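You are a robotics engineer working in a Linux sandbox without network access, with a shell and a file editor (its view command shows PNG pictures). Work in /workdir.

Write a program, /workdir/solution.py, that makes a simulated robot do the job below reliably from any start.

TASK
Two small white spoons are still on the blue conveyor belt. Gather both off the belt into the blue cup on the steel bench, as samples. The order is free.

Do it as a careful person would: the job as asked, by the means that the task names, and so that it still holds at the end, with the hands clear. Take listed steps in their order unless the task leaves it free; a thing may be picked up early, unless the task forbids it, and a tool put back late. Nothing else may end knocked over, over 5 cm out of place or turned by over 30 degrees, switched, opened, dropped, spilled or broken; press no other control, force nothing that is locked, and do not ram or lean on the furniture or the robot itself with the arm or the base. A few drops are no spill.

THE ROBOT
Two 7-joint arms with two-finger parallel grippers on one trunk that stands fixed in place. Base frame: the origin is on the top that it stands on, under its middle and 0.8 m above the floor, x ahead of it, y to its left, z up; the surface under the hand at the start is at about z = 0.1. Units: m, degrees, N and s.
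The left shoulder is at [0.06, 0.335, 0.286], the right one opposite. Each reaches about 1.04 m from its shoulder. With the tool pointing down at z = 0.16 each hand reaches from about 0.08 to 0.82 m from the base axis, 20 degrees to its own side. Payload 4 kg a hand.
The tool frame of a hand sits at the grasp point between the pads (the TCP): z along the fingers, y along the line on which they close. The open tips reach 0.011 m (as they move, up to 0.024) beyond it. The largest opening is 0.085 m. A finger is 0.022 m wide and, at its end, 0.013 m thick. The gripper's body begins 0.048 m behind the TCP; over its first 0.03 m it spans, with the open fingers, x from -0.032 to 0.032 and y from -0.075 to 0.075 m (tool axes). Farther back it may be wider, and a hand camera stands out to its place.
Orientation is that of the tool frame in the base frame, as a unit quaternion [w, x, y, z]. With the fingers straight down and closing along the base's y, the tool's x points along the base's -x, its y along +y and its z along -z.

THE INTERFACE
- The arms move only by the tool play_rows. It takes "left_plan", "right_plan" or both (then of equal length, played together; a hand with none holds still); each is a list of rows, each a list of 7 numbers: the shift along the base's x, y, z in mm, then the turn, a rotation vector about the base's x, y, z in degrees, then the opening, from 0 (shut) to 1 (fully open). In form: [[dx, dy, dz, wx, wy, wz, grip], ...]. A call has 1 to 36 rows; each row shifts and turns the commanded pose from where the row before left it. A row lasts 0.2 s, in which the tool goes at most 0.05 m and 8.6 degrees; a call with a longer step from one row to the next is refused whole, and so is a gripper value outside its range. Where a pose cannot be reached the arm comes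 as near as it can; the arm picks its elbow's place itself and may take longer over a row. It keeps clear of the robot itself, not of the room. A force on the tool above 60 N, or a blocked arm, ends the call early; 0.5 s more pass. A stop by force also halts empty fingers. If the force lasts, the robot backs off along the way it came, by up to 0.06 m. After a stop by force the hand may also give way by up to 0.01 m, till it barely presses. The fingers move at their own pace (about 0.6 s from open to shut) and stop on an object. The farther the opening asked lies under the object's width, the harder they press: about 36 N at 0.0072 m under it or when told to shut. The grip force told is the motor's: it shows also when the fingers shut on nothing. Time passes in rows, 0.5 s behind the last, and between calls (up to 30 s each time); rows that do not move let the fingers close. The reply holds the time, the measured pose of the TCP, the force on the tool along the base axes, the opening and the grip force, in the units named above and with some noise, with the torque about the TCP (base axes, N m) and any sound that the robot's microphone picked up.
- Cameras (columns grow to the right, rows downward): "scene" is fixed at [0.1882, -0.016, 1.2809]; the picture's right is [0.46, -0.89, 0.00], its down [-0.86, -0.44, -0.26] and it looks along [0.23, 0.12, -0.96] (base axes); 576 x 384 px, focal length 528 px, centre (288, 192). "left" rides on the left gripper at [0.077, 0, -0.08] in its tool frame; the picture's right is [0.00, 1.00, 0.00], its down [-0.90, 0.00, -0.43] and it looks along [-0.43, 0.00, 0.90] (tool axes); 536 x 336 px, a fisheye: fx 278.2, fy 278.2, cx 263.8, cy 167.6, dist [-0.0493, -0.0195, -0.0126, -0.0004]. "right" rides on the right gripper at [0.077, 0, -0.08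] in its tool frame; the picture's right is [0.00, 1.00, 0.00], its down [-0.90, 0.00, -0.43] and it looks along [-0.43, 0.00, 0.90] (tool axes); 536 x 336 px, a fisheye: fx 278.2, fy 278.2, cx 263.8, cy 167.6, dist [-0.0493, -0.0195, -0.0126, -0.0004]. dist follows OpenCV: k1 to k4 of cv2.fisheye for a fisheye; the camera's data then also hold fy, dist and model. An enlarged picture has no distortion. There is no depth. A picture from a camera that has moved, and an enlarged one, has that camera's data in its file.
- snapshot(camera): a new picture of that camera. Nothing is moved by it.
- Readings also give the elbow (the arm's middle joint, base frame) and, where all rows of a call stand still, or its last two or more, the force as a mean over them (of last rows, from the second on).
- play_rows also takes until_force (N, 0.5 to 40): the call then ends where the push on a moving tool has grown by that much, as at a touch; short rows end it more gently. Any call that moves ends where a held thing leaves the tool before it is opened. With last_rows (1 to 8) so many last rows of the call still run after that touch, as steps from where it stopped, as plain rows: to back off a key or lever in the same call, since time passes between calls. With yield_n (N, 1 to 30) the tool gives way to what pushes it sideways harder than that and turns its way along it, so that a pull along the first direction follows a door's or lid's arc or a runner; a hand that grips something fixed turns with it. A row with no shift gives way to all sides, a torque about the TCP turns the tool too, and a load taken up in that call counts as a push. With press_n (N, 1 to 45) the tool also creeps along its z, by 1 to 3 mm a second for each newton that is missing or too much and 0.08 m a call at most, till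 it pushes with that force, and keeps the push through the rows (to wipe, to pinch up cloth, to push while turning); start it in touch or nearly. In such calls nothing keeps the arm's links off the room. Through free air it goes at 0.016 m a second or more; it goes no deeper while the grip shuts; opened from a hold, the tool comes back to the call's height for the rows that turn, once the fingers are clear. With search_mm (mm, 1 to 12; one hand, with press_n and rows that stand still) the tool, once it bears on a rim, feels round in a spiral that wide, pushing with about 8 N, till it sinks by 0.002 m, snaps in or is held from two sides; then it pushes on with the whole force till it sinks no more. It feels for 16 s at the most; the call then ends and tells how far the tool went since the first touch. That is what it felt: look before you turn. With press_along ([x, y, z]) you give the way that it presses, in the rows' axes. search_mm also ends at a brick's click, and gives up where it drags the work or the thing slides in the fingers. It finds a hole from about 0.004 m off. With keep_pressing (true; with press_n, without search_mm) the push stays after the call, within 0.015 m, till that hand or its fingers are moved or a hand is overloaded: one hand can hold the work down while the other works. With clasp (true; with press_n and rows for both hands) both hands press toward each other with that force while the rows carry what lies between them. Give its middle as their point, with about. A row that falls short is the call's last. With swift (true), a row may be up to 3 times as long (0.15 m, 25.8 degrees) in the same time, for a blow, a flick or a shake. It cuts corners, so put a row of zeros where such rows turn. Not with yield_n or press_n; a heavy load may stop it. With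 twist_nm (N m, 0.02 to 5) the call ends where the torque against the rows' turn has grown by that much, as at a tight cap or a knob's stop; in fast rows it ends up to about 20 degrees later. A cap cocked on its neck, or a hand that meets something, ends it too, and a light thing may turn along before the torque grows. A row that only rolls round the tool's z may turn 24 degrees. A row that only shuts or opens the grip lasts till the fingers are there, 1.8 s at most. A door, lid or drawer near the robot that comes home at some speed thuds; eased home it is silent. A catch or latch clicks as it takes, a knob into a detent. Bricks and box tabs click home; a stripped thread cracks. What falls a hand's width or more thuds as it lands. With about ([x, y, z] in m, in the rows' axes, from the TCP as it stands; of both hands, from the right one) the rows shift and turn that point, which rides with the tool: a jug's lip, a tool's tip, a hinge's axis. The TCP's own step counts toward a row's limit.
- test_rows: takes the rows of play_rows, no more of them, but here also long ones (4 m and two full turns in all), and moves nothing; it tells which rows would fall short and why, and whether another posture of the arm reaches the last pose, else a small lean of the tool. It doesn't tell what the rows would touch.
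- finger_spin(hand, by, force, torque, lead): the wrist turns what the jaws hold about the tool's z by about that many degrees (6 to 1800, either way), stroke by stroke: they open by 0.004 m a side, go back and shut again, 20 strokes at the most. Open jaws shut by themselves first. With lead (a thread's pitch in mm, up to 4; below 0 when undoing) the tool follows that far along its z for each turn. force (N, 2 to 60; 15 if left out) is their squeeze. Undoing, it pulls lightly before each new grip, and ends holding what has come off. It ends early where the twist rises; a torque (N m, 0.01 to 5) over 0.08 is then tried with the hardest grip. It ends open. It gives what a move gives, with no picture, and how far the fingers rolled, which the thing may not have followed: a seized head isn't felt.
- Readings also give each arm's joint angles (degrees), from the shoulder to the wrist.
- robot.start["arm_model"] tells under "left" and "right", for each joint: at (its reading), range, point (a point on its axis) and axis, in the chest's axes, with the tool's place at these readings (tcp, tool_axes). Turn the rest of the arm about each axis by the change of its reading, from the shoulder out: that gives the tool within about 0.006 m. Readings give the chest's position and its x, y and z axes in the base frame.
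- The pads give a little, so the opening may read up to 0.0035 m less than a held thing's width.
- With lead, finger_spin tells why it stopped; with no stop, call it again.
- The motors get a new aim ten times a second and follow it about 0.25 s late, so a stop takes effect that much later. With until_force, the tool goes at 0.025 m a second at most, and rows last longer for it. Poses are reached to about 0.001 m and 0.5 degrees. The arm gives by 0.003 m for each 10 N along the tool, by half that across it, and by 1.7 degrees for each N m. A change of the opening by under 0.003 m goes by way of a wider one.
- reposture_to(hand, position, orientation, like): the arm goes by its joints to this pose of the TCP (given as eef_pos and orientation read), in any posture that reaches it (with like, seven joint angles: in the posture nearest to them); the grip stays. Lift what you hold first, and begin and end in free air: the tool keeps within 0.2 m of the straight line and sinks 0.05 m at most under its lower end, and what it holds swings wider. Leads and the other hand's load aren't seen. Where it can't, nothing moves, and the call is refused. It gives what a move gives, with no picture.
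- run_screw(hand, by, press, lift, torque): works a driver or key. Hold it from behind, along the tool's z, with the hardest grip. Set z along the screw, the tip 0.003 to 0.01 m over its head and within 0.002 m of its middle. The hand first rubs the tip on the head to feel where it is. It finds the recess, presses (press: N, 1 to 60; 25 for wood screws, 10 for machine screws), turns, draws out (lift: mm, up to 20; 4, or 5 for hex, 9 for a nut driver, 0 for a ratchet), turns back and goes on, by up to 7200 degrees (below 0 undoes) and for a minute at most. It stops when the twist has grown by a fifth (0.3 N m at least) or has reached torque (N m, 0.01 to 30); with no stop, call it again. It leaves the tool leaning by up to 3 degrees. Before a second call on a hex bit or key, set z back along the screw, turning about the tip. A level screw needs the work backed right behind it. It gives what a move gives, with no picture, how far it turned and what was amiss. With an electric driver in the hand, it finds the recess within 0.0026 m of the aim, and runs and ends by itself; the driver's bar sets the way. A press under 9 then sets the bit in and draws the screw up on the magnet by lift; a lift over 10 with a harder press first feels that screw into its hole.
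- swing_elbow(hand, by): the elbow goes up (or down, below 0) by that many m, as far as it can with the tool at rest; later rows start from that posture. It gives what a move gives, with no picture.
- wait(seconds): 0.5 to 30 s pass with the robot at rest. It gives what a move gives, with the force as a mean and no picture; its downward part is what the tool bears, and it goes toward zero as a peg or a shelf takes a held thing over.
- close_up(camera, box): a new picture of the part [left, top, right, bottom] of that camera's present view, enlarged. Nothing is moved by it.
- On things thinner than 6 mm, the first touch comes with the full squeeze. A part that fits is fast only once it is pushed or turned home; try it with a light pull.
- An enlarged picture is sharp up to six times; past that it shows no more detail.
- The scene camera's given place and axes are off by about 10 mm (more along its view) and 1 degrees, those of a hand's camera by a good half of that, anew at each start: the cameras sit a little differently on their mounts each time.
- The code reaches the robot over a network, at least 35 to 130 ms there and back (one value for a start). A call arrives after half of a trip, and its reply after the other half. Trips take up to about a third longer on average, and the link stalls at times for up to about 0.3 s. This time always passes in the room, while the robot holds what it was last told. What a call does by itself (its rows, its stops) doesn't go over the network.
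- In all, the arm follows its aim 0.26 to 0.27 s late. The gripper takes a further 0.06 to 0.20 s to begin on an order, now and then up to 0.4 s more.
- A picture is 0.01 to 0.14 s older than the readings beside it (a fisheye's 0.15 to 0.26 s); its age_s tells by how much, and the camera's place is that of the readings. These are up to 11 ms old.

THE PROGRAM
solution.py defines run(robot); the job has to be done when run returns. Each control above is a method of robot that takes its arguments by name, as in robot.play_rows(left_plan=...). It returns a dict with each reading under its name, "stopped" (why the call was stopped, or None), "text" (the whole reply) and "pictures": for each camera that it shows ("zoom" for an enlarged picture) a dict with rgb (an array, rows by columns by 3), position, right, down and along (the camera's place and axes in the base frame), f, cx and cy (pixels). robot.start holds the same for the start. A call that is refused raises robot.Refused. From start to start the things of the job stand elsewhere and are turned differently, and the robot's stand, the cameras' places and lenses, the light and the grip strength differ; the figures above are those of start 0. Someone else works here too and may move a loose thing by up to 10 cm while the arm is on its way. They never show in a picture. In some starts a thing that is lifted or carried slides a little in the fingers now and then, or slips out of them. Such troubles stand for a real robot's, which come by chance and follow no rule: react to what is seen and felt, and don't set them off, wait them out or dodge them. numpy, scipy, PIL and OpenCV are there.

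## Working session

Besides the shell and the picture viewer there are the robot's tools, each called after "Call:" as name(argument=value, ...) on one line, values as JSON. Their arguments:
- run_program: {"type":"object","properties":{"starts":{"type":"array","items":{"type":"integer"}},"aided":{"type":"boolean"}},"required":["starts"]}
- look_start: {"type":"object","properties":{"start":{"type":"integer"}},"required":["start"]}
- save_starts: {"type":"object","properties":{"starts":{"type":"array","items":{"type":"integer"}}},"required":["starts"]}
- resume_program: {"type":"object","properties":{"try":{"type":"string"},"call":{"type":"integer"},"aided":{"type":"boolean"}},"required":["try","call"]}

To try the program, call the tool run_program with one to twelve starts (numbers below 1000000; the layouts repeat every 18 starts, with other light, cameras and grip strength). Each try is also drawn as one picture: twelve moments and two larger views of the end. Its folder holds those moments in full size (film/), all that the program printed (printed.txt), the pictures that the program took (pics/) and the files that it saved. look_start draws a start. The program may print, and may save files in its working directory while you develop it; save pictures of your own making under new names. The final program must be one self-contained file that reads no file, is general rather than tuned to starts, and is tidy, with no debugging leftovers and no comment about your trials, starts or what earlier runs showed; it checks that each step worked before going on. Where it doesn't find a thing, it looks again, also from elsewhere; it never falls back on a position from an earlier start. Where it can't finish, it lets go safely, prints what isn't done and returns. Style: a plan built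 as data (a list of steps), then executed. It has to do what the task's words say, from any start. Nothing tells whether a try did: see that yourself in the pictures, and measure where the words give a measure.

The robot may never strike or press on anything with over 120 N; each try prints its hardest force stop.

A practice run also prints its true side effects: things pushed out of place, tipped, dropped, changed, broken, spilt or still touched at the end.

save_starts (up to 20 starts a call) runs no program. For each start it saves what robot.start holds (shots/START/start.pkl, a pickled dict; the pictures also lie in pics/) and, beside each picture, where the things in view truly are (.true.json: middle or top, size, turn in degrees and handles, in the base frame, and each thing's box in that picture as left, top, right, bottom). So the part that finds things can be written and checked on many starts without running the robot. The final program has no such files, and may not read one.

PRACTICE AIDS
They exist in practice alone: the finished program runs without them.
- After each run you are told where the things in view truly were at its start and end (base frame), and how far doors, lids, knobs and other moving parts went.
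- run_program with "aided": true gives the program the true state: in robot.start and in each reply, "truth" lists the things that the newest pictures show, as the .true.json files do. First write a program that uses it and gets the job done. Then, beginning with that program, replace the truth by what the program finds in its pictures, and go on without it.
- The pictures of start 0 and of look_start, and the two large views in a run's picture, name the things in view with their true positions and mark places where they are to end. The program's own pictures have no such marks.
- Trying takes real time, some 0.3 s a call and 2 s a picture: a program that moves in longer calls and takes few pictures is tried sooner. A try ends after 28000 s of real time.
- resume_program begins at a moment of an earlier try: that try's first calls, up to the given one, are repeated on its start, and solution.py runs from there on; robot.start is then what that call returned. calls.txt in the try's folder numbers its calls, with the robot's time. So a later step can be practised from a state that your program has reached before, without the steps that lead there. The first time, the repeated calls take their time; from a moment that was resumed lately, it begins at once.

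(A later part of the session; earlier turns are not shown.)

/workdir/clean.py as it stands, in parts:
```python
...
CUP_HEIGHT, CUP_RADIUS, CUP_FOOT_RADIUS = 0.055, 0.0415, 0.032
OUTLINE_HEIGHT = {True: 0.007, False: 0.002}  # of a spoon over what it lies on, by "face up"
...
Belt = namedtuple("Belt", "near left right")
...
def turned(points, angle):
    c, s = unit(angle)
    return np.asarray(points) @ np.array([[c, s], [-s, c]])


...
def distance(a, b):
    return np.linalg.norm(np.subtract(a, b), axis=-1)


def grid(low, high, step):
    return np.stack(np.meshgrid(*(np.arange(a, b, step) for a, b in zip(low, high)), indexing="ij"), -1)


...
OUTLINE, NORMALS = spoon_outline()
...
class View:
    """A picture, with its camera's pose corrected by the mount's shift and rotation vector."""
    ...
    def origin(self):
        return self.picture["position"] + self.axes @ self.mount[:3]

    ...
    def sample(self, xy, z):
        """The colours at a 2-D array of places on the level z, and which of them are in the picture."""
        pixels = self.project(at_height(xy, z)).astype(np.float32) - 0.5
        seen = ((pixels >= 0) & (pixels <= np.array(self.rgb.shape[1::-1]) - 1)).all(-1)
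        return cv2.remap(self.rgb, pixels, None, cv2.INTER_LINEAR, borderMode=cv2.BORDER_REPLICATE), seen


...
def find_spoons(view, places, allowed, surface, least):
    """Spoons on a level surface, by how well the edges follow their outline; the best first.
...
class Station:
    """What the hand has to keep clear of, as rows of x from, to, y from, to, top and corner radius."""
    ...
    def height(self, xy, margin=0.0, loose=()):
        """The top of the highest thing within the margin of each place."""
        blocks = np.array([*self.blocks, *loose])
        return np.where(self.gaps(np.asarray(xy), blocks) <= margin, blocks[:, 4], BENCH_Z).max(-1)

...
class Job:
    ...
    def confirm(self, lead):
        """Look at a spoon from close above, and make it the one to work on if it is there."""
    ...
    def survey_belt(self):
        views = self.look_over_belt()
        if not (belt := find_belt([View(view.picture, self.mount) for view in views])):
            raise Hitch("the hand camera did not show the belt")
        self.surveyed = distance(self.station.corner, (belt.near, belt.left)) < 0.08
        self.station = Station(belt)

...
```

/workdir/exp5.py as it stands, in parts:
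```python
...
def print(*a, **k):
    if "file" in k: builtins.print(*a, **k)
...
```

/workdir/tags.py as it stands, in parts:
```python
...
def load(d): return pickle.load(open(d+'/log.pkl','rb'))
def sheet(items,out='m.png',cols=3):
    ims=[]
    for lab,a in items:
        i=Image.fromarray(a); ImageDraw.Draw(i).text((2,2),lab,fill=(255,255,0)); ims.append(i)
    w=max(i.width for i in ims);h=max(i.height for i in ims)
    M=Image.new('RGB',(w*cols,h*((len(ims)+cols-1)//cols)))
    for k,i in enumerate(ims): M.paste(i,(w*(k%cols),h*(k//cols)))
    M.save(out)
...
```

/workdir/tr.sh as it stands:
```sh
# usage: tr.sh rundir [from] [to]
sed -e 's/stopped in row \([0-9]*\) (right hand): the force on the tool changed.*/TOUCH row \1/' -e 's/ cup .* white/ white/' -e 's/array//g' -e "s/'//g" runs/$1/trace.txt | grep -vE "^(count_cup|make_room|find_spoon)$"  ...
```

Call:
run_program(starts=[7,8,15], aided=true)

```text
start 7: the program crashed; ended at 1418 s after 766 calls; force stops 0; side effects: spoon is still touched; picture: runs/017_start7/film.png
truly, at the start (base frame, m): plastic spoon middle [0.588, -0.388, 0.103], turned 22.0 degrees; sample cup middle [0.202, -0.032, 0.028], turned -161.0 degrees; plastic spoon middle [0.567, -0.537, 0.103], turned -73.0 degrees; pressure knob middle [0.55, 0.134, 0.232], turned to 180.0 degrees (shut 0.0, open 180.0); air shut-off valve middle [0.55, 0.2, 0.231], turned to 90.0 degrees (shut 0.0, open 90.0); measuring wheel middle [0.365, -0.306, 0.132], turned to -0.0 degrees (shut 0.0, open 360.0); encoder arm middle [0.381, -0.268, 0.129], turned to -0.0 degrees (shut 0.0, open 100.0); air hose middle [0.821, -0.025, 0.151]; tub lid middle [0.35, 0.005, 0.056], turned -90.0 degrees; valve cable middle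 [0.783, -0.02, 0.088]; catch tray middle [0.304, -0.471, 0.025], turned -90.0 degrees; condensate cup middle [0.55, 0.139, 0.035], turned -90.0 degrees; batch tub middle [0.35, 0.005, 0.029], turned -90.0 degrees; sensor cable middle [0.861, -0.085, 0.125]; air hose middle [0.848, 0.114, 0.145]; scorched spoon middle [0.379, -0.745, 0.007], turned -93.0 degrees
truly, at the end (base frame, m): plastic spoon middle [0.328, -0.103, 0.023], turned -22.0 degrees; sample cup middle [0.202, -0.032, 0.028], turned -161.0 degrees; plastic spoon middle [0.336, -0.241, 0.003], turned 95.0 degrees; tub lid middle [0.35, 0.005, 0.056], turned -90.0 degrees; batch tub middle [0.35, 0.005, 0.029], turned -90.0 degrees; encoder arm middle [0.381, -0.268, 0.129], turned to -0.0 degrees (shut 0.0, open 100.0); measuring wheel middle [0.365, -0.306, 0.132], turned to -0.0 degrees (shut 0.0, open 360.0); tare key middle [0.212, 0.107, 0.036], slid to -0.0 (shut 0.0, open 0.002); bench scale middle [0.28, 0.15, 0.021], turned -90.0 degrees; condensate cup middle [0.55, 0.139, 0.035], turned -90.0 degrees; catch tray middle [0.304, -0.471, 0.025], turned -90.0 degrees; pressure knob middle [0.55, 0.134, 0.232], turned to 180.0 degrees (shut 0.0, open 180.0); sample tray middle [0.05, 0.15, 0.006], turned -90.0 degrees; marker pen middle [0.39, 0.27, 0.009], turned -10.0 degrees; spray bottle trigger middle [0.567, 0.384, 0.225], turned to -0.0 degrees (shut 0.0, open 20.0); air shut-off valve middle [0.55, 0.2, 0.231], turned to 90.0 degrees (shut 0.0, open 90.0)
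truly, parts that move: pressure knob turns from 0 (shut) to 180 (open) degrees: 180 at the start, 180 to 180 on the way, 180 at the end; air shut-off valve turns from 0 (shut) to 90 (open) degrees: 90 at the start, 90 to 90 on the way, 90 at the end; measuring wheel turns from 0 (shut) to 360 (open) degrees: -0 at the start, -0 to -0 on the way, -0 at the end; encoder arm turns from 0 (shut) to 100 (open) degrees: -0 at the start, -0 to -0 on the way, -0 at the end; spray bottle trigger turns from 0 (shut) to 20 (open) degrees: -0 at the start, -0 to -0 on the way, -0 at the end; front pusher slides from 0 (shut) to 60 (open) mm: 0 at the start, 0 to 0 on the way, 0 at the end; tare key slides from 0 (shut) to 2 (open) mm: -0 at the start, -0 to -0 on the way, -0 at the end; speed dial turns from 0 (shut) to 120 (open) degrees: 0 at the start, 0 to 0 on the way, 0 at the end
Traceback (most recent call last):
  File "solution.py", line 1037, in run
    try: _run(spy)
         ~~~~^^^^^
  File "solution.py", line 999, in run
    undone = execute(make_plan(job), hitches)
  File "solution.py", line 989, in execute
    step()
    ~~~~^^
  File "solution.py", line 1032, in g
    try: return f(job, *a)
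                ~^^^^^^^^^
  File "solution.py", line 1057, in carry_spoon
    job.travel(job.way_to(pose(spot, 0.135, _rng.uniform(-180, 0))), 0); job.move([job.arm.pose], opening=job.arm.width + 0.01)
    ~~~~~~~~~~^^^^^^^^^^^^^^^^^^^^^^^^^^^^^^^^^^^^^^^^^^^^^^^^^^^^^^^^^
  File "solution.py", line 569, in travel
    tight = self.station.floor(way[3], hand_points(opening, False), 0.015, self.loose(), way[3][2] - 0.03)[0]
                               ~~~^^^
TypeError: 'NoneType' object is not subscriptable

start 8: the program ran to its end; ended at 5317 s after 3023 calls; force stops 1, the hardest at 60 N; side effects: tare key was pressed out of turn; picture: runs/017_start8/film.png
truly, at the start (base frame, m): plastic spoon middle [0.587, -0.388, 0.103], turned 22.0 degrees; sample cup middle [0.159, -0.013, 0.028], turned 175.0 degrees; plastic spoon middle [0.571, -0.483, 0.103], turned 139.0 degrees; pressure knob middle [0.55, 0.134, 0.232], turned to 180.0 degrees (shut 0.0, open 180.0); air shut-off valve middle [0.55, 0.2, 0.231], turned to 90.0 degrees (shut 0.0, open 90.0); air hose middle [0.821, -0.025, 0.151]; tub lid middle [0.35, 0.005, 0.056], turned -90.0 degrees; measuring wheel middle [0.365, -0.306, 0.132], turned to -0.0 degrees (shut 0.0, open 360.0); condensate cup middle [0.55, 0.139, 0.035], turned -90.0 degrees; valve cable middle [0.783, -0.02, 0.088]; catch tray middle [0.304, -0.471, 0.025], turned -90.0 degrees; encoder arm middle [0.381, -0.269, 0.129], turned to -0.0 degrees (shut 0.0, open 100.0); batch tub middle [0.35, 0.005, 0.029], turned -90.0 degrees; air hose middle [0.848, 0.114, 0.145]; sensor cable middle [0.861, -0.086, 0.125]; scorched spoon middle [0.379, -0.745, 0.007], turned -93.0 degrees
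truly, at the end (base frame, m): plastic spoon middle [0.147, -0.229, 0.003], turned 18.0 degrees; sample cup middle [0.159, -0.013, 0.028], turned 175.0 degrees; plastic spoon middle [0.16, -0.007, 0.007], turned -100.0 degrees; sample tray middle [0.05, 0.15, 0.006], turned -90.0 degrees; tare key middle [0.212, 0.107, 0.036], slid to -0.0 (shut 0.0, open 0.002); bench scale middle [0.28, 0.15, 0.021], turned -90.0 degrees; batch card middle [0.23, 0.325, 0.001], turned -86.0 degrees; spray bottle trigger middle [0.568, 0.384, 0.225], turned to -0.0 degrees (shut 0.0, open 20.0)
truly, parts that move: pressure knob turns from 0 (shut) to 180 (open) degrees: 180 at the start, 180 to 180 on the way, 180 at the end; air shut-off valve turns from 0 (shut) to 90 (open) degrees: 90 at the start, 90 to 90 on the way, 90 at the end; measuring wheel turns from 0 (shut) to 360 (open) degrees: -0 at the start, -0 to -0 on the way, -0 at the end; encoder arm turns from 0 (shut) to 100 (open) degrees: -0 at the start, -0 to -0 on the way, -0 at the end; spray bottle trigger turns from 0 (shut) to 20 (open) degrees: -0 at the start, -0 to -0 on the way, -0 at the end; main switch turns from 0 (shut) to 90 (open) degrees: 90 at the start, 90 to 90 on the way, 90 at the end; speed dial turns from 0 (shut) to 120 (open) degrees: 0 at the start, 0 to 0 on the way, 0 at the end; front pusher slides from 0 (shut) to 60 (open) mm: 0 at the start, 0 to 0 on the way, 0 at the end

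start 15: the program ran to its end; ended at 232 s after 158 calls; force stops 0; side effects: none; picture: runs/017_start15/film.png
truly, at the start (base frame, m): plastic spoon middle [0.538, 0.012, 0.103], turned 22.0 degrees; sample cup middle [0.176, 0.249, 0.028], turned -112.0 degrees; plastic spoon middle [0.569, -0.055, 0.103], turned -80.0 degrees; pressure knob middle [0.5, 0.534, 0.232], turned to 180.0 degrees (shut 0.0, open 180.0); air shut-off valve middle [0.5, 0.6, 0.231], turned to 90.0 degrees (shut 0.0, open 90.0); encoder arm middle [0.331, 0.131, 0.129], turned to -0.0 degrees (shut 0.0, open 100.0); measuring wheel middle [0.315, 0.094, 0.132], turned to -0.0 degrees (shut 0.0, open 360.0); tub lid middle [0.3, 0.405, 0.056], turned -90.0 degrees; batch tub middle [0.3, 0.405, 0.029], turned -90.0 degrees; air hose middle [0.771, 0.375, 0.151]; condensate cup middle [0.5, 0.539, 0.035], turned -90.0 degrees; catch tray middle [0.254, -0.071, 0.025], turned -90.0 degrees; valve cable middle [0.733, 0.38, 0.088]; sensor cable middle [0.642, -0.403, 0.14]; sensor cable middle [0.811, 0.314, 0.125]
truly, at the end (base frame, m): plastic spoon middle [0.171, 0.249, 0.014], turned -178.0 degrees; sample cup middle [0.176, 0.249, 0.028], turned -112.0 degrees; plastic spoon middle [0.175, 0.247, 0.007], turned 179.0 degrees; air shut-off valve middle [0.5, 0.6, 0.231], turned to 90.0 degrees (shut 0.0, open 90.0); pressure knob middle [0.5, 0.534, 0.232], turned to 180.0 degrees (shut 0.0, open 180.0); sensor cable middle [0.642, -0.403, 0.14]; scorched spoon middle [0.329, -0.345, 0.007], turned -93.0 degrees; spray bottle trigger middle [0.518, 0.784, 0.225], turned to -0.0 degrees (shut 0.0, open 20.0); inspection dish middle [0.295, -0.375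, 0.008], turned -90.0 degrees; main switch middle [0.321, -0.505, 0.082], turned to 90.0 degrees (shut 0.0, open 90.0); catch tray middle [0.254, -0.071, 0.025], turned -90.0 degrees; scorched spoon middle [0.264, -0.406, 0.007], turned 86.0 degrees; measuring wheel middle [0.315, 0.094, 0.132], turned to -0.0 degrees (shut 0.0, open 360.0); scrap cup middle [0.175, -0.385, 0.028], turned -90.0 degrees; encoder arm middle [0.331, 0.131, 0.129], turned to -0.0 degrees (shut 0.0, open 100.0); pre-inked stamp middle [0.29, 0.75, 0.038], turned -90.0 degrees
truly, parts that move: pressure knob turns from 0 (shut) to 180 (open) degrees: 180 at the start, 180 to 180 on the way, 180 at the end; air shut-off valve turns from 0 (shut) to 90 (open) degrees: 90 at the start, 90 to 90 on the way, 90 at the end; encoder arm turns from 0 (shut) to 100 (open) degrees: -0 at the start, -0 to -0 on the way, -0 at the end; measuring wheel turns from 0 (shut) to 360 (open) degrees: -0 at the start, -0 to -0 on the way, -0 at the end; spray bottle trigger turns from 0 (shut) to 20 (open) degrees: -0 at the start, -0 to -0 on the way, -0 at the end; tare key slides from 0 (shut) to 2 (open) mm: -0 at the start, -0 to -0 on the way, -0 at the end; front pusher slides from 0 (shut) to 60 (open) mm: 0 at the start, 0 to 0 on the way, 0 at the end; main switch turns from 0 (shut) to 90 (open) degrees: 90 at the start, 90 to 90 on the way, 90 at the end
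```

```bash
cd /workdir && for s in 7 8 15; do echo == $s; cut -c1-150 runs/017_start$s/drops.txt | awk '/^drop|recovered/{n=0;print;next} n++<4' ; done; sh tr.sh 017_start8 | grep -E "HITCH" | cut -c1-110 | uniq -c | sort -rn | awk '{c=$1;$1="";a[$0]+=c}END{for(k in a)print a[k],k}' | sort -rn
```

```text
== 7
drop 1 row 11 at [-0.019  0.162] z 0.162 w 0.026 t 49.0
       count_cup [([0.248, -0.093, 0.103], 22.0, 180), ([-0.004, 0.054, 0.003], 95.0, 180)]
   recovered at [ 0.241 -0.096] t 73.3
drop 2 row 7 at [0.04  0.115] z 0.210 w 0.0378 t 73.3
       find_spoon [([0.061, 0.072, 0.003], 108.0, 180), ([-0.004, 0.054, 0.003], 95.0, 180)]
       confirm [([0.018, 0.091, 0.003], 108.0, 180), ([-0.004, 0.054, 0.003], 95.0, 180)]
       confirm [([-0.004, 0.127, 0.003], 110.0, 180), ([-0.004, 0.054, 0.003], 95.0, 180)]
       confirm [([-0.047, 0.128, 0.003], 91.0, 180), ([-0.004, 0.054, 0.003], 95.0, 180)]
   recovered at [-0.046  0.121] t 1357.5
drop 3 row 10 at [-0.017  0.164] z 0.162 w 0.0379 t 1384.0
       count_cup [([-0.012, 0.192, 0.003], -22.0, 0), ([-0.004, 0.054, 0.003], 95.0, 180)]
   recovered at [-0.011  0.193] t 1417.7
== 8
drop 1 row 8 at [0.097 0.01 ] z 0.210 w 0.0258 t 50.6
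       confirm [([0.249, -0.093, 0.103], 22.0, 180), ([0.11, -0.163, 0.103], -101.0, 0)]
   recovered at [ 0.24  -0.095] t 69.4
drop 2 row 10 at [-0.057  0.186] z 0.138 w 0.0381 t 69.4
       count_cup [([0.001, 0.176, 0.003], -28.0, 0), ([0.11, -0.163, 0.103], -101.0, 0)]
   recovered at [0.004 0.174] t 102.2
drop 3 row 6 at [0.059 0.08 ] z 0.210 w 0.0259 t 123.8
       find_spoon [([-0.056, 0.065, 0.003], 18.0, 180), ([-0.094, 0.253, 0.003], -52.0, 0)]
       find_spoon [([-0.191, 0.066, 0.003], 18.0, 180), ([-0.094, 0.253, 0.003], -52.0, 0)]
       confirm [([-0.191, 0.066, 0.003], 18.0, 180), ([-0.095, 0.181, 0.003], -26.0, 0)]
   recovered at [-0.091  0.179] t 235.5
drop 4 row 20 at [-0.054  0.189] z 0.138 w 0.026 t 264.1
       count_cup [([-0.191, 0.066, 0.003], 18.0, 180), ([-0.114, 0.287, 0.003], -158.0, 0)]
       confirm [([-0.191, 0.066, 0.003], 18.0, 180), ([-0.084, 0.18, 0.003], -158.0, 0)]
   recovered at [-0.091  0.179] t 314.9
== 15
drop 1 row 5 at [ 0.116 -0.025] z 0.210 w 0.0261 t 41.2
       confirm [([0.248, -0.093, 0.103], 22.0, 180), ([0.145, -0.076, 0.103], -105.0, 0)]
   recovered at [ 0.241 -0.096] t 59.9
drop 2 row 3 at [ 0.116 -0.025] z 0.210 w 0.0381 t 59.9
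       find_spoon [([0.172, -0.074, 0.103], 21.0, 180), ([0.132, -0.074, 0.103], -107.0, 0)]
       confirm [([0.172, -0.074, 0.103], 21.0, 180), ([0.084, -0.08, 0.103], -140.0, 0)]
   recovered at [ 0.084 -0.081] t 106.9
drop 3 row 6 at [ 0.135 -0.06 ] z 0.184 w 0.052 t 106.9
       confirm [([0.172, -0.074, 0.103], 21.0, 180), ([0.124, -0.067, 0.103], -171.0, 0)]
   recovered at [ 0.163 -0.077] t 126.7
drop 4 row 11 at [-0.04   0.129] z 0.162 w 0.0384 t 126.7
       count_cup [([-0.044, 0.109, 0.003], -124.0, 180), ([0.124, -0.067, 0.103], -171.0, 0)]
   recovered at [ 0.124 -0.067] t 153.9
18  HITCH no spoon was found outside the cup
6  HITCH the spoon lies where the fingers cannot get at it
5  HITCH the spoon slipped out of the fingers
5  HITCH the spoon is no longer where it was
4  HITCH the fingertips did not land where the spoon lies
2  HITCH the hand did not get there (out of reach)
1  HITCH the spoon did not slide along with the fingers
1  HITCH the hand did not get there (stopped in row 3 (right hand): the force on the tool passed its limit at 6
1  HITCH the hand did not get there (TOUCH row 22
1  HITCH the hand did not get there (TOUCH row 12
1  HITCH the hand did not get there (TOUCH row 11
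1  HITCH the fingers did not land beside the spoon
1  HITCH put back
```

```bash
cd /workdir && cat > tr2.sh <<'E'
# compact trace: no snaps, tests or lead lists
sh tr.sh $1 | grep -vE "snap|test:|^  end (count_cup|grip|carry|release|slide)" | sed -e 's/ leads .*//' -e 's/ j7 .* F / F /' -e 's/  end confirm.*//' | grep -v '^$' | cut -c1-${W:-130} | sed -n "${2:-1},${3:-9999}p"
E
sh tr2.sh 017_start8 | grep -n -E "^ +(12[0-9]|23[0-9])\.[0-9] r" | head -2; sh tr2.sh 017_start8 52 150
```

```text
64:   120.9 r n3 [0.4456, -0.4631, 0.1231] w 0.0436 F [-0.5, -1.1, 0.4]  
65:   122.3 r n3 [0.4456, -0.4631, 0.1239] w 0.0259 F [-0.4, -0.6, 1.7]  
   102.2 r n4 [0.3423, -0.1212, 0.0435] w 0.0256 F [-0.5, -0.2, 0.0]  
carry_spoon
   105.4 r n19 [0.5014, -0.3711, 0.2214] w 0.0002 F [-0.5, -0.9, -0.1]  stopped in row 13 (right hand): the held thing left the to
  HITCH the spoon slipped out of the fingers
   106.6 r n3 [0.5017, -0.3849, 0.2304] w 0.0852 F [0.4, 0.3, 0.0]  
   107.8 r n3 [0.5033, -0.387, 0.2294] w 0.0852 F [0.2, 0.4, -0.3]  
confirm (([ 0.447, -0.456]), 259, 0.1, 0.9)
   113.0 r n8 [0.4377, -0.5013, 0.2003] w 0.0852 F [-0.5, -0.4, 0.2]  
grip_spoon
   116.3 r n4 [0.4453, -0.4637, 0.1529] w 0.0436 F [0.6, -0.6, -0.2]  
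   117.5 r n3 [0.4457, -0.4629, 0.1374] w 0.0436 F [0.4, 0.1, 0.3]  
   119.8 r n11 [0.4452, -0.463, 0.1222] w 0.0436 F [-0.1, 0.1, 1.3] {until_force: 3} TOUCH row 8
   120.9 r n3 [0.4456, -0.4631, 0.1231] w 0.0436 F [-0.5, -1.1, 0.4]  
   122.3 r n3 [0.4456, -0.4631, 0.1239] w 0.0259 F [-0.4, -0.6, 1.7]  
   123.8 r n5 [0.4456, -0.4626, 0.1432] w 0.0259 F [-0.1, 0.4, 0.6]  
carry_spoon
   128.0 r n2 [0.3471, -0.157, 0.1855] w 0.0001 F [0.1, 0.5, -1.7]  
  HITCH the spoon slipped out of the fingers
   129.3 r n3 [0.3466, -0.173, 0.2302] w 0.0852 F [0.4, 0.0, -0.4]  
   130.4 r n3 [0.3468, -0.1744, 0.23] w 0.0852 F [-0.6, -0.2, 0.3]  
confirm (([ 0.282, -0.228]), 18, 0.0, 0.85)
   135.3 r n8 [0.2809, -0.2547, 0.2113] w 0.0852 F [0.5, -0.1, -0.4]  
slide_spoon
   139.8 r n6 [0.2815, -0.2259, 0.215] w 0.0654 F [-0.4, -0.4, -0.8]  
   147.6 r n36 [0.2808, -0.2271, 0.0351] w 0.0654 F [-0.1, -0.3, -0.4] {until_force: 5} 
   148.5 r n2 [0.2809, -0.227, 0.0352] w 0.0654 F [0.1, 0.1, -0.5] {until_force: 5} 
   150.5 r n11 [0.2808, -0.2261, 0.0207] w 0.0658 F [0.4, 0.9, 1.1] {until_force: 3} TOUCH row 7
   151.7 r n3 [0.2809, -0.2262, 0.0219] w 0.065 F [-0.5, -0.1, 0.0]  
   158.8 r n33 [0.1323, -0.2263, 0.0217] w 0.0659 F [1.5, 0.9, 3.2] {until_force: 8} 
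   160.2 r n4 [0.1317, -0.2264, 0.0364] w 0.065 F [0.4, -1.1, 0.1]  
confirm (([ 0.155, -0.229]), 17, 0.0, 0.83)
  HITCH the spoon did not slide along with the fingers
   164.3 r n8 [0.1323, -0.226, 0.2109] w 0.065 F [-0.2, -0.3, -0.5]  
   166.0 r n6 [0.2802, -0.2466, 0.2293] w 0.0852 F [-0.2, 0.5, 0.0]  
   167.2 r n3 [0.2814, -0.2465, 0.2306] w 0.0852 F [0.0, -0.4, -0.5]  
   170.8 r n7 [0.3463, -0.1732, 0.2301] w 0.0852 F [-0.5, 0.4, -0.1]  
   174.2 r n7 [0.4066, -0.251, 0.2292] w 0.0852 F [-0.5, 0.4, -0.1]  
   178.2 r n8 [0.4553, -0.3356, 0.2314] w 0.0852 F [0.0, -0.8, 0.4]  
   183.1 r n7 [0.4583, -0.4298, 0.2304] w 0.0852 F [-0.4, 0.3, 0.2]  
   187.7 r n7 [0.5023, -0.387, 0.2297] w 0.0852 F [0.1, 0.1, -0.5]  
   193.5 r n14 [0.2163, -0.0802, 0.2304] w 0.0852 F [-0.6, 0.3, -0.9]  
confirm (([ 0.244, -0.042]), 307, 0.0, 0.82)
   196.8 r n8 [0.2444, -0.0684, 0.1074] w 0.0852 F [0.1, -0.2, -0.2]  
slide_spoon
   202.6 r n13 [0.2422, -0.0406, 0.1083] w 0.0593 F [0.5, 0.8, 0.3]  
   206.5 r n17 [0.2421, -0.0408, 0.0346] w 0.0593 F [0.5, 0.3, 0.5] {until_force: 5} 
   208.6 r n11 [0.2422, -0.0406, 0.0191] w 0.0593 F [-0.6, 0.5, 0.9] {until_force: 3} TOUCH row 8
   209.8 r n3 [0.2424, -0.0406, 0.0199] w 0.0593 F [0.3, -0.3, 1.0]  
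   214.5 r n21 [0.2427, -0.1298, 0.0194] w 0.0593 F [-0.5, -0.3, -0.1] {until_force: 8} 
   215.9 r n4 [0.2421, -0.1299, 0.0352] w 0.0593 F [-0.3, -0.7, 0.2]  
confirm (([ 0.243, -0.117]), 308, 0.0, 0.78)
   217.3 r n4 [0.2426, -0.1308, 0.0799] w 0.0593 F [0.8, 0.1, 0.4]  
   219.7 r n9 [0.2597, -0.1372, 0.1003] w 0.0854 F [0.2, 0.3, -0.6]  
   220.9 r n3 [0.2588, -0.138, 0.1003] w 0.0854 F [-0.2, -0.2, -0.1]  
grip_spoon
   223.5 r n4 [0.2588, -0.1379, 0.1071] w 0.0854 F [0.6, 0.1, 0.4]  
   225.2 r n6 [0.2471, -0.1165, 0.1076] w 0.0431 F [-0.2, -1.0, 0.4]  
   229.2 r n17 [0.2459, -0.1165, 0.038] w 0.0431 F [0.1, -0.3, -0.3] {until_force: 5} 
   231.4 r n11 [0.2467, -0.1157, 0.0221] w 0.0431 F [0.1, -0.4, 0.7] {until_force: 3} TOUCH row 7
   232.6 r n3 [0.2467, -0.1156, 0.0235] w 0.0431 F [0.1, -1.2, -0.3]  
   234.1 r n3 [0.2465, -0.1158, 0.0239] w 0.0259 F [0.8, -0.2, 1.8]  
   235.5 r n4 [0.2467, -0.1158, 0.0431] w 0.0259 F [0.3, -0.3, 0.2]  
carry_spoon
   239.8 r n18 [0.511, -0.4943, 0.1354] w 0.0259 F [-0.1, 0.6, 0.3]  
   241.2 r n3 [0.511, -0.4942, 0.1354] w 0.0365 F [0.3, -0.8, 0.0]  
   242.3 r n3 [0.5105, -0.4944, 0.1654] w 0.0365 F [0.3, 0.8, -0.2]  
  HITCH put back
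   245.6 r n13 [0.5106, -0.5121, 0.2297] w 0.0847 F [-0.2, -0.1, -0.7]  
   246.7 r n3 [0.5107, -0.512, 0.2298] w 0.0847 F [-1.0, -0.6, -0.2]  
confirm (([ 0.503, -0.493]), -3, 0.1, 0.9)
   250.7 r n12 [0.5418, -0.5187, 0.2008] w 0.0847 F [-0.5, 0.1, 0.2]  
grip_spoon
   256.8 r n21 [0.508, -0.4937, 0.1527] w 0.0434 F [0.8, -0.1, 0.5]  
   257.9 r n3 [0.5087, -0.4938, 0.1378] w 0.0434 F [-0.1, -0.2, 0.2]  
   260.2 r n11 [0.5087, -0.4936, 0.1221] w 0.0434 F [0.1, -0.7, 0.3] {until_force: 3} TOUCH row 7
   261.3 r n3 [0.5082, -0.4927, 0.1236] w 0.0434 F [-0.4, -0.2, 0.2]  
   262.7 r n3 [0.5083, -0.4928, 0.124] w 0.026 F [0.3, 0.1, 0.8]  
   264.1 r n4 [0.5078, -0.4927, 0.1437] w 0.026 F [-0.2, 0.5, -0.1]  
carry_spoon
   270.9 r n2 [0.2219, -0.0579, 0.099] w 0.0 F [0.0, 1.5, -0.9]  
  HITCH the spoon slipped out of the fingers
   272.3 r n4 [0.2218, -0.0573, 0.1088] w 0.0 F [-0.1, 0.3, -0.1]  
   274.1 r n5 [0.1579, -0.0765, 0.2102] w 0.0852 F [-0.4, -0.1, 0.6]  
   275.2 r n3 [0.158, -0.075, 0.2101] w 0.0852 F [-0.5, 0.5, -0.3]  
   278.1 r n7 [0.2214, -0.074, 0.2288] w 0.0852 F [0.4, -0.5, 0.6]  
confirm (([ 0.223, -0.009]), 201, 0.0, 0.7)
   281.5 r n8 [0.2206, -0.0362, 0.1089] w 0.0852 F [-0.1, 0.5, 0.5]  
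slide_spoon
   286.4 r n12 [0.2231, -0.0077, 0.1077] w 0.0419 F [0.0, -0.6, -0.3]  
   290.4 r n17 [0.2212, -0.0079, 0.0368] w 0.0419 F [-0.6, 0.3, 0.2] {until_force: 5} 
   292.4 r n11 [0.2216, -0.0075, 0.0223] w 0.0419 F [0.6, -0.1, 0.6] {until_force: 3} TOUCH row 7
   293.6 r n3 [0.2217, -0.0076, 0.0233] w 0.0419 F [0.3, 0.3, -0.8]  
   299.4 r n26 [0.2527, -0.1234, 0.0232] w 0.0419 F [-0.5, 0.8, -0.3] {until_force: 8} 
   300.7 r n4 [0.2528, -0.1235, 0.0385] w 0.0419 F [-0.6, -0.1, 0.2]  
confirm (([ 0.248, -0.106]), 202, 0.0, 0.75)
   302.2 r n4 [0.2524, -0.1221, 0.1011] w 0.0419 F [-0.4, -0.4, 0.5]  
   303.3 r n3 [0.2226, -0.1171, 0.1013] w 0.0845 F [-0.2, -0.2, 0.7]  
   304.5 r n3 [0.2234, -0.1166, 0.1001] w 0.0845 F [0.3, 0.3, -0.5]  
grip_spoon
```

```bash
cd /workdir && sh tr.sh 017_start8 | grep -A12 "confirm (((*\[ 0.155, -0.229" | cut -c1-200 | head -8;  sh tr2.sh 017_start8 | grep -n -E -B7 "passed its limit" | cut -c1-150 | head -24; sh tr.sh 017_start8 | grep -E -B1 "^(slide_spoon|grip_spoon)" | grep "end confirm" | sed 's/.*leads \[//; s/,.*//; s/\].*//' | tr '\n' ';'
```

```text
confirm (([ 0.155, -0.229]), 17, 0.0, 0.83)
   test: right hand would fall short: row 2, 3, 4 (row 2: joint 4 at its end (1 is at the shoulder); short by 0.025 m and 15.0 degrees; no clear posture reaches the last pose from here; it d
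   test: right hand would fall short: row 2, 3, 4 (row 2: joint 4 at its end (1 is at the shoulder); short by 0.025 m and 15.0 degrees; no clear posture reaches the last pose from here; it d
   test: right hand would fall short: row 2, 3, 4, 5 (row 2: joint 4 at its end (1 is at the shoulder); short by 0.014 m and 21.0 degrees; no clear posture reaches the last pose from here; i
   test: right hand would fall short: row 2, 3, 4, 5 (row 2: joint 4 at its end (1 is at the shoulder); short by 0.02 m and 20.0 degrees; no clear posture reaches the last pose from here; it
   test: right hand would fall short: row 2, 3, 4, 5 (row 2: joint 4 at its end (1 is at the shoulder); short by 0.02 m and 20.0 degrees; no clear posture reaches the last pose from here; it
   test: right hand would fall short: row 2, 3, 4, 5 (row 2: joint 4 at its end (1 is at the shoulder); short by 0.02 m and 20.0 degrees; no clear posture reaches the last pose from here; it
   test: right hand would fall short: row 2, 3, 4, 5, 6 (row 2: joint 4 at its end (1 is at the shoulder); short by 0.026 m and 18.0 degrees; no clear posture reaches the last pose from here
1258-   4337.6 r n36 [0.532, -0.2682, 0.1867] w 0.0851 F [0.5, 1.0, -1.1]  
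1259-   4338.5 r n2 [0.532, -0.2685, 0.1872] w 0.0851 F [0.0, -0.6, 0.0]  
1260-confirm (([0.207, 0.092]), 41, 0.0, 0.58)
1261-   4344.1 r n18 [0.2068, 0.0658, 0.1084] w 0.0851 F [-0.7, -1.2, -0.5]  
1262-grip_spoon
1263-   4347.5 r n6 [0.197, 0.0836, 0.1004] w 0.0612 F [0.0, 0.8, 0.8]  
1264-   4348.6 r n4 [0.1963, 0.085, 0.0536] w 0.0657 F [-0.4, -0.4, 1.9]  stopped in row 3 (right hand): the force on the tool passed i
1265:  HITCH the hand did not get there (stopped in row 3 (right hand): the force on the tool passed its limit at 60 N (the readings ar
0.570 -0.483 138 z0.1 U 0.87;0.585 -0.388 21 z0.1 D 0.94;0.338 -0.119 330 z0 U 0.81;0.446 -0.458 258 z0.1 U 0.94;0.281 -0.229 17 z0 D 0.83;0.242 -0.041 307 z0 U 0.78;0.503 -0.493 -3 z0.1 U 0.90;0.222 -0.008 202 z0 U 0.75;0.085 0.118 84 z0 U 0.54;0.085 0.190 100 z0 D 0.50;0.261 0.085 166 z0 D 0.56;0.013 0.181 251 z0 U 0.52;0.412 -0.127 280 z0 D 0.59;0.337 0.340 70 z0 U 0.62;0.331 0.369 218 z0 D 0.64;0.345 0.359 57 z0 U 0.66;0.493 -0.110 264 z0 D 0.58;0.337 0.362 69 z0 D 0.66;0.007 0.118 71 z0 U 0.56;0.049 0.181 250 z0 U 0.56;0.084 0.122 103 z0 D 0.52;0.220 0.193 265 z0 D 0.52;0.206 0.187 271 z0 D 0.53;0.349 0.361 102 z0 U 0.65;0.201 0.089 44 z0 D 0.58;0.503 -0.135 259 z0 D 0.65;0.418 -0.128 278 z0 D 0.61;0.507 -0.071 194 z0 U 0.50;0.360 0.390 307 z0 U 0.66;0.413 -0.129 280 z0 D 0.63;
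```

View /workdir/runs/017_start8/film.png

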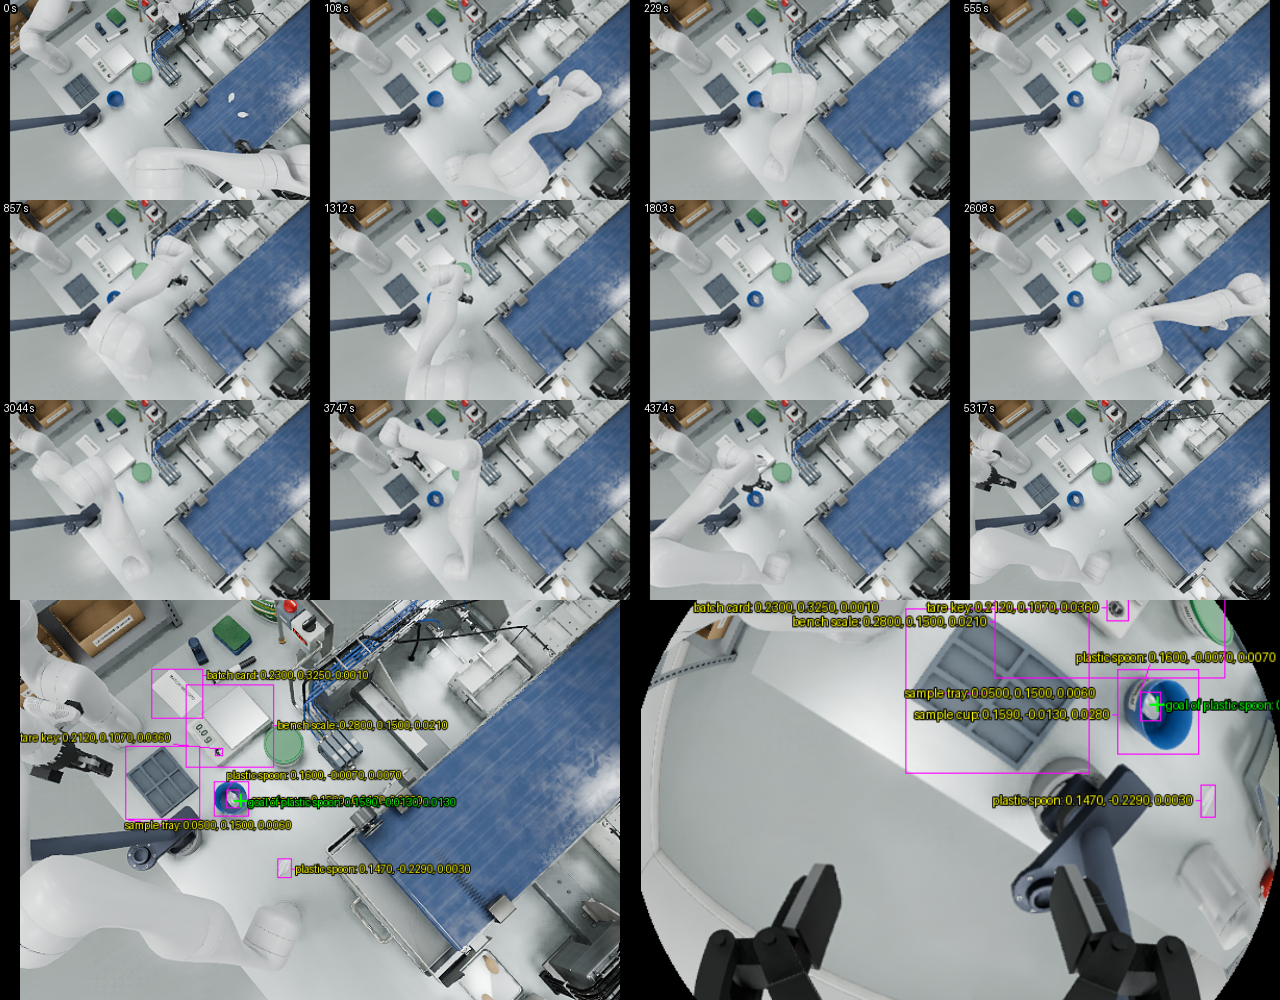

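```bash
cd /workdir && cat > t16.py <<'E'
from clean import *; from tags import *; import re,sys,glob
from multiprocessing import Pool
def job(d):
    L=load(d); tr=open(d+'/trace.txt').read()
    m=re.search(r'end survey_belt.*in 0 \[(.*?)\] \[(.*?)\]',tr); b=np.array(m.group(1).split(),float); mount=np.array(m.group(2).split(),float)
    st=Station(Belt(*b)); out=[]; seen=set(); rng=np.random.default_rng(0)
    for k,(tag,r,last) in enumerate(L):
        if 'right' not in r['pictures'] or tag in('start','grip_spoon','carry_spoon','release_spoon'): continue
        v=View(r['pictures']['right'],mount); key=tuple(np.round(v.origin/0.012))+tuple(np.round(v.axes[:,0]*4))
        T=[t for t in r.get('truth',[]) if t['name']=='plastic spoon']; key+=tuple(np.round([t['centre'] for t in T],2).ravel())
        if key in seen: continue
        seen.add(key)
        al=v.axes[:,2]; c=v.origin[:2]+al[:2]*0.1
        cups=[t['centre'][:2] for t in r.get('truth',[]) if t['name']=='sample cup']
        P=grid(c-0.16,c+0.16,0.001); H=st.height(P)
        for surf in (0.0,0.1):
            ok=cv2.dilate((H==surf).astype(np.uint8),np.ones((17,17)))>0
            for cu in cups: ok&=distance(P,cu)>CUP_RADIUS
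            if ok.mean()<0.1: continue
            for s in find_spoons(v,P,ok,surf,0.5 if surf==0 else 0.6):
                tt=[t for t in T if distance(t['centre'][:2],s.xy)<0.012 and abs(t['centre'][2]-surf)<0.01]
                out.append(dict(d=d,k=k,tag=tag,s=s,true=bool(tt),t=tt[0] if tt else None,pic=v.picture,mount=mount,rel=s.xy-st.corner))
    return out
if __name__=='__main__':
    with Pool(2) as p: R=sum(p.map(job,sys.argv[2:],1),[])
    pickle.dump(R,open(sys.argv[1],'wb'))
    for surf in (0,0.1):
        for t in (True,False): a=[r['s'].score for r in R if r['true']==t and r['s'].surface==surf]; print(surf,t,len(a),np.round(np.percentile(a,[0,5,25,50,75,95,100]),2))
E
time OMP_NUM_THREADS=1 python t16.py det1.pkl runs/017_start8 runs/017_start7 runs/017_start15 runs/015_start6 runs/013_start3 runs/013_start16 runs/013_start1
```

```text
Still running in the background as job /tmp/bash_jobs.1000/87582ceef19e (pid 3944).
```

```bash
cd /workdir && cat /tmp/bash_jobs.1000/87582ceef19e/stdout; cat > t17.py <<'E'
from clean import *; from tags import *; import sys
R=sum([pickle.load(open(f,'rb')) for f in sys.argv[1:]],[])
def patch(r):
    s=r['s']; v=View(r['pic'],r['mount']); P=s.xy+turned(grid((-0.04,-0.028),(0.04,0.028),0.0008),s.yaw)
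    return v.sample(P,s.surface+OUTLINE_HEIGHT[s.face_up])[0].astype(np.uint8).transpose(1,0,2).copy()
B=[r for r in R if r['s'].surface==0]
T=sorted([r for r in B if r['true']],key=lambda r:r['s'].score); F=sorted([r for r in B if not r['true']],key=lambda r:-r['s'].score)
def uniq(L,n):
    o=[]
    for r in L:
        if sum(distance(r['rel'],q['rel'])<0.012 for q in o)<n: o.append(r)
    return o
T=uniq(T,4)[:55];F=uniq(F,1)[:55]
sheet([('%.2f %.2f'%(r['s'].score,r['s'].scale),patch(r)) for r in T]+[('',np.zeros((70,100,3),np.uint8))]*((-len(T))%11+11)+[('%.2f %.2f'%(r['s'].score,r['s'].scale),patch(r)) for r in F],cols=11)
E
python t17.py det1.pkl
```

```text
0 True 193 [0.51 0.54 0.66 0.75 0.8  0.85 0.87]
0 False 926 [0.5  0.5  0.51 0.54 0.57 0.62 0.69]
0.1 True 76 [0.6  0.73 0.82 0.89 0.93 0.94 0.95]
0.1 False 59 [0.6  0.6  0.61 0.63 0.65 0.69 0.7 ]
```

View /workdir/m.png

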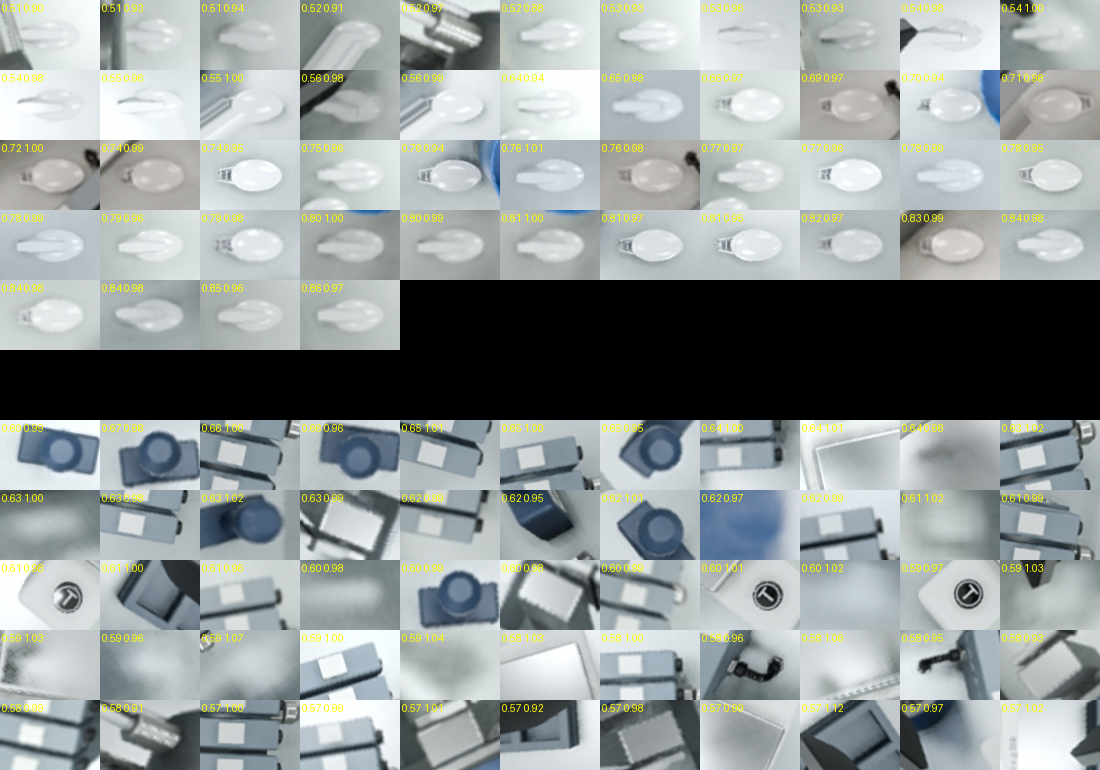

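```bash
cd /workdir && cat > t18.py <<'E'
from clean import *; from tags import *; import sys
np.set_printoptions(precision=2,suppress=True,linewidth=200)
R=sum([pickle.load(open(f,'rb')) for f in sys.argv[1:]],[])
def feats(r):
    s=r['s']; v=View(r['pic'],r['mount']); z=s.surface+OUTLINE_HEIGHT[s.face_up]
    pts,nm=turned(OUTLINE,s.yaw)*s.scale,turned(NORMALS,s.yaw)
    off=np.linspace(-0.006,0.006,25)
    rgb,seen=v.sample(s.xy+pts[:,None]+off[:,None]*nm[:,None],z)
    g=cv2.blur(rgb[...,:2].mean(-1),(1,5))
    sl=np.abs(g[:,3:]-g[:,:-3]); o=(off[3:]+off[:-3])/2
    on=sl[:,np.abs(o)<0.0014].max(1); out=sl[:,o>0.0035].mean(1)
    crisp=np.mean(on>1.8*out+1.0); ratio=np.median(on/(out+0.7))
    bowl=v.sample(s.xy+s.scale*turned(grid((-0.008,-0.007),(0.018,0.007),0.0005),s.yaw),z)[0]
    even=np.percentile(bowl.min(-1),5)/np.percentile(bowl.max(-1),80)
    pale=np.median(bowl[...,0])/np.median(rgb[:,-1,0])
    return s.score,crisp,ratio,even,pale,s.scale,v.origin[2]-s.surface,distance(v.origin[:2],s.xy)
X=np.array([feats(r) for r in R]); T=np.array([r['true'] for r in R]); B=np.array([r['s'].surface==0 for r in R])
pickle.dump((X,T,B),open('feat.pkl','wb'))
for nm,m in (('bench true',B&T),('bench false',B&~T),('belt true',~B&T),('belt false',~B&~T)):
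    print(nm,m.sum())
    for i,n in enumerate('score crisp ratio even pale scale h d'.split()): print('  ',n,np.percentile(X[m,i],[0,2,10,25,50,75,90,98,100]))
for e in (0.6,0.7,0.75):
  for c in (0.5,0.6,0.7):
    ok=(X[:,3]>e)&(X[:,1]>c); print(e,c,[(ok&m).sum() for m in (B&T,B&~T,~B&T,~B&~T)],'max false',X[ok&~T,0].max(initial=0).round(2))
E
python t18.py det1.pkl
```

```text
bench true 193
   score [0.51 0.52 0.56 0.66 0.75 0.8  0.84 0.87 0.87]
   crisp [0.63 0.76 0.85 0.95 0.99 1.   1.   1.   1.  ]
   ratio [ 2.11  3.1   4.23  5.29  6.77  8.17 10.27 13.07 16.58]
   even [0.44 0.83 0.85 0.87 0.88 0.9  0.91 0.95 0.96]
   pale [0.87 0.95 1.08 1.13 1.19 1.27 1.36 1.44 2.61]
   scale [0.88 0.92 0.94 0.96 0.97 0.98 0.99 1.   1.01]
   h [0.17 0.18 0.24 0.28 0.29 0.3  0.31 0.31 0.33]
   d [0.01 0.02 0.04 0.05 0.09 0.14 0.17 0.23 0.24]
bench false 926
   score [0.5  0.5  0.51 0.51 0.54 0.57 0.6  0.64 0.69]
   crisp [0.   0.01 0.25 0.44 0.6  0.73 0.8  0.89 0.95]
   ratio [ 0.66  0.82  1.08  1.48  3.01  5.55  9.06 15.02 29.59]
   even [0.05 0.09 0.21 0.38 0.73 0.84 0.9  0.94 1.  ]
   pale [0.16 0.35 0.67 0.81 0.95 1.07 1.21 1.63 5.42]
   scale [0.87 0.91 0.94 0.97 1.   1.03 1.09 1.2  1.2 ]
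   h [0.17 0.18 0.18 0.18 0.21 0.3  0.33 0.4  0.42]
   d [0.   0.02 0.04 0.06 0.1  0.15 0.18 0.21 0.24]
belt true 76
   score [0.6  0.67 0.76 0.82 0.89 0.93 0.93 0.95 0.95]
   crisp [0.8  0.92 0.94 1.   1.   1.   1.   1.   1.  ]
   ratio [ 7.73  8.41 11.83 13.84 17.57 26.71 43.08 55.1  63.13]
   even [0.8  0.84 0.87 0.9  0.92 0.95 0.98 0.99 1.  ]
   pale [1.32 1.45 1.93 2.27 2.56 2.8  2.94 3.11 3.21]
   scale [0.95 0.97 0.98 1.   1.01 1.02 1.04 1.05 1.05]
   h [0.17 0.17 0.17 0.18 0.2  0.27 0.28 0.29 0.29]
   d [0.   0.01 0.02 0.03 0.08 0.12 0.17 0.19 0.2 ]
belt false 59
   score [0.6  0.6  0.61 0.61 0.63 0.65 0.67 0.69 0.7 ]
   crisp [0.14 0.19 0.28 0.4  0.64 0.74 0.84 0.88 0.91]
   ratio [0.82 0.89 1.15 1.48 2.43 3.64 4.02 4.68 4.81]
   even [0.2  0.21 0.28 0.32 0.41 0.82 0.89 0.94 0.95]
   pale [0.15 0.16 0.18 0.19 0.28 1.35 1.69 1.94 2.1 ]
   scale [0.94 0.94 0.96 0.96 1.   1.04 1.06 1.09 1.11]
   h [0.11 0.13 0.17 0.18 0.22 0.28 0.28 0.28 0.29]
   d [0.05 0.08 0.1  0.12 0.15 0.15 0.17 0.21 0.21]
0.6 0.5 [np.int64(192), np.int64(337), np.int64(76), np.int64(6)] max false 0.66
0.6 0.6 [np.int64(192), np.int64(271), np.int64(76), np.int64(3)] max false 0.66
0.6 0.7 [np.int64(189), np.int64(149), np.int64(76), np.int64(0)] max false 0.66
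0.7 0.5 [np.int64(192), np.int64(278), np.int64(76), np.int64(5)] max false 0.66
0.7 0.6 [np.int64(192), np.int64(226), np.int64(76), np.int64(3)] max false 0.66
0.7 0.7 [np.int64(189), np.int64(132), np.int64(76), np.int64(0)] max false 0.66
0.75 0.5 [np.int64(191), np.int64(231), np.int64(76), np.int64(4)] max false 0.66
0.75 0.6 [np.int64(191), np.int64(186), np.int64(76), np.int64(2)] max false 0.66
0.75 0.7 [np.int64(188), np.int64(111), np.int64(76), np.int64(0)] max false 0.66
```

```bash
cd /workdir && python - <<'E'
import pickle,numpy as np
np.set_printoptions(precision=2,suppress=True,linewidth=200)
X,T,B=pickle.load(open('feat.pkl','rb')); sc,cr,ra,ev,pa,sl,h,d=X.T
gate=(ev>0.76)&(pa>0.92)&(abs(sl-0.99)<0.085)
for nm,v in (('prod',sc*cr*gate),('prod2',sc*cr*gate*np.minimum(1,ra/4))):
    print(nm)
    for n,m in (('bench true',B&T),('bench true close',B&T&(d<0.07)),('bench false',B&~T),('belt true',~B&T),('belt false',~B&~T)): print('  ',n,m.sum(),np.percentile(v[m],[0,2,5,10,25,50,75,90,98,100]), np.sort(v[m])[-6:] if 'false' in n else '')
    print([(t,int((v[B&T]>t).sum()),int((v[B&~T]>t).sum())) for t in (0.4,0.45,0.5,0.55,0.6)])
v=sc*cr*gate
from clean import *; from tags import *
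R=pickle.load(open('det1.pkl','rb'))
def patch(r):
    s=r['s']; v=View(r['pic'],r['mount']); P=s.xy+turned(grid((-0.04,-0.028),(0.04,0.028),0.0008),s.yaw)
    return v.sample(P,s.surface+OUTLINE_HEIGHT[s.face_up])[0].astype(np.uint8).transpose(1,0,2).copy()
a=[i for i in np.argsort(-v) if not T[i]][:22]; b=[i for i in np.argsort(v) if T[i]][:22]
sheet([('%.2f %.2f'%(v[i],d[i]),patch(R[i])) for i in a+b],cols=11)
print([np.round(R[i]['rel'],2).tolist() for i in a])
E
```

```text
prod
   bench true 193 [0.   0.   0.41 0.48 0.62 0.74 0.79 0.84 0.87 0.87] 
   bench true close 81 [0.   0.42 0.48 0.57 0.69 0.77 0.8  0.85 0.87 0.87] 
   bench false 926 [0.   0.   0.   0.   0.   0.   0.06 0.33 0.43 0.54] [0.48 0.48 0.48 0.49 0.51 0.54]
   belt true 76 [0.58 0.61 0.7  0.72 0.8  0.89 0.93 0.93 0.95 0.95] 
   belt false 59 [0.   0.   0.   0.   0.   0.   0.12 0.24 0.31 0.36] [0.25 0.3  0.3  0.31 0.31 0.36]
[(0.4, 184, 30), (0.45, 180, 12), (0.5, 170, 2), (0.55, 159, 0), (0.6, 149, 0)]
prod2
   bench true 193 [0.   0.   0.37 0.47 0.62 0.73 0.79 0.84 0.87 0.87] 
   bench true close 81 [0.   0.42 0.48 0.57 0.69 0.77 0.8  0.85 0.87 0.87] 
   bench false 926 [0.   0.   0.   0.   0.   0.   0.02 0.23 0.43 0.51] [0.48 0.48 0.48 0.49 0.5  0.51]
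   belt true 76 [0.58 0.61 0.7  0.72 0.8  0.89 0.93 0.93 0.95 0.95] 
   belt false 59 [0.   0.   0.   0.   0.   0.   0.03 0.09 0.13 0.17] [0.09 0.12 0.12 0.12 0.13 0.17]
[(0.4, 179, 25), (0.45, 177, 12), (0.5, 167, 2), (0.55, 158, 0), (0.6, 149, 0)]
[[0.15, 0.19], [0.14, 0.16], [0.14, 0.16], [0.17, 0.18], [0.08, 0.18], [0.12, 0.16], [0.15, 0.18], [0.14, 0.16], [0.08, 0.17], [0.12, 0.16], [0.07, 0.17], [0.15, 0.16], [0.16, 0.18], [0.08, 0.19], [0.07, 0.19], [0.16, 0.17], [0.14, 0.16], [0.08, 0.17], [0.08, 0.17], [0.05, 0.57], [0.16, 0.18], [0.16, 0.18]]
```

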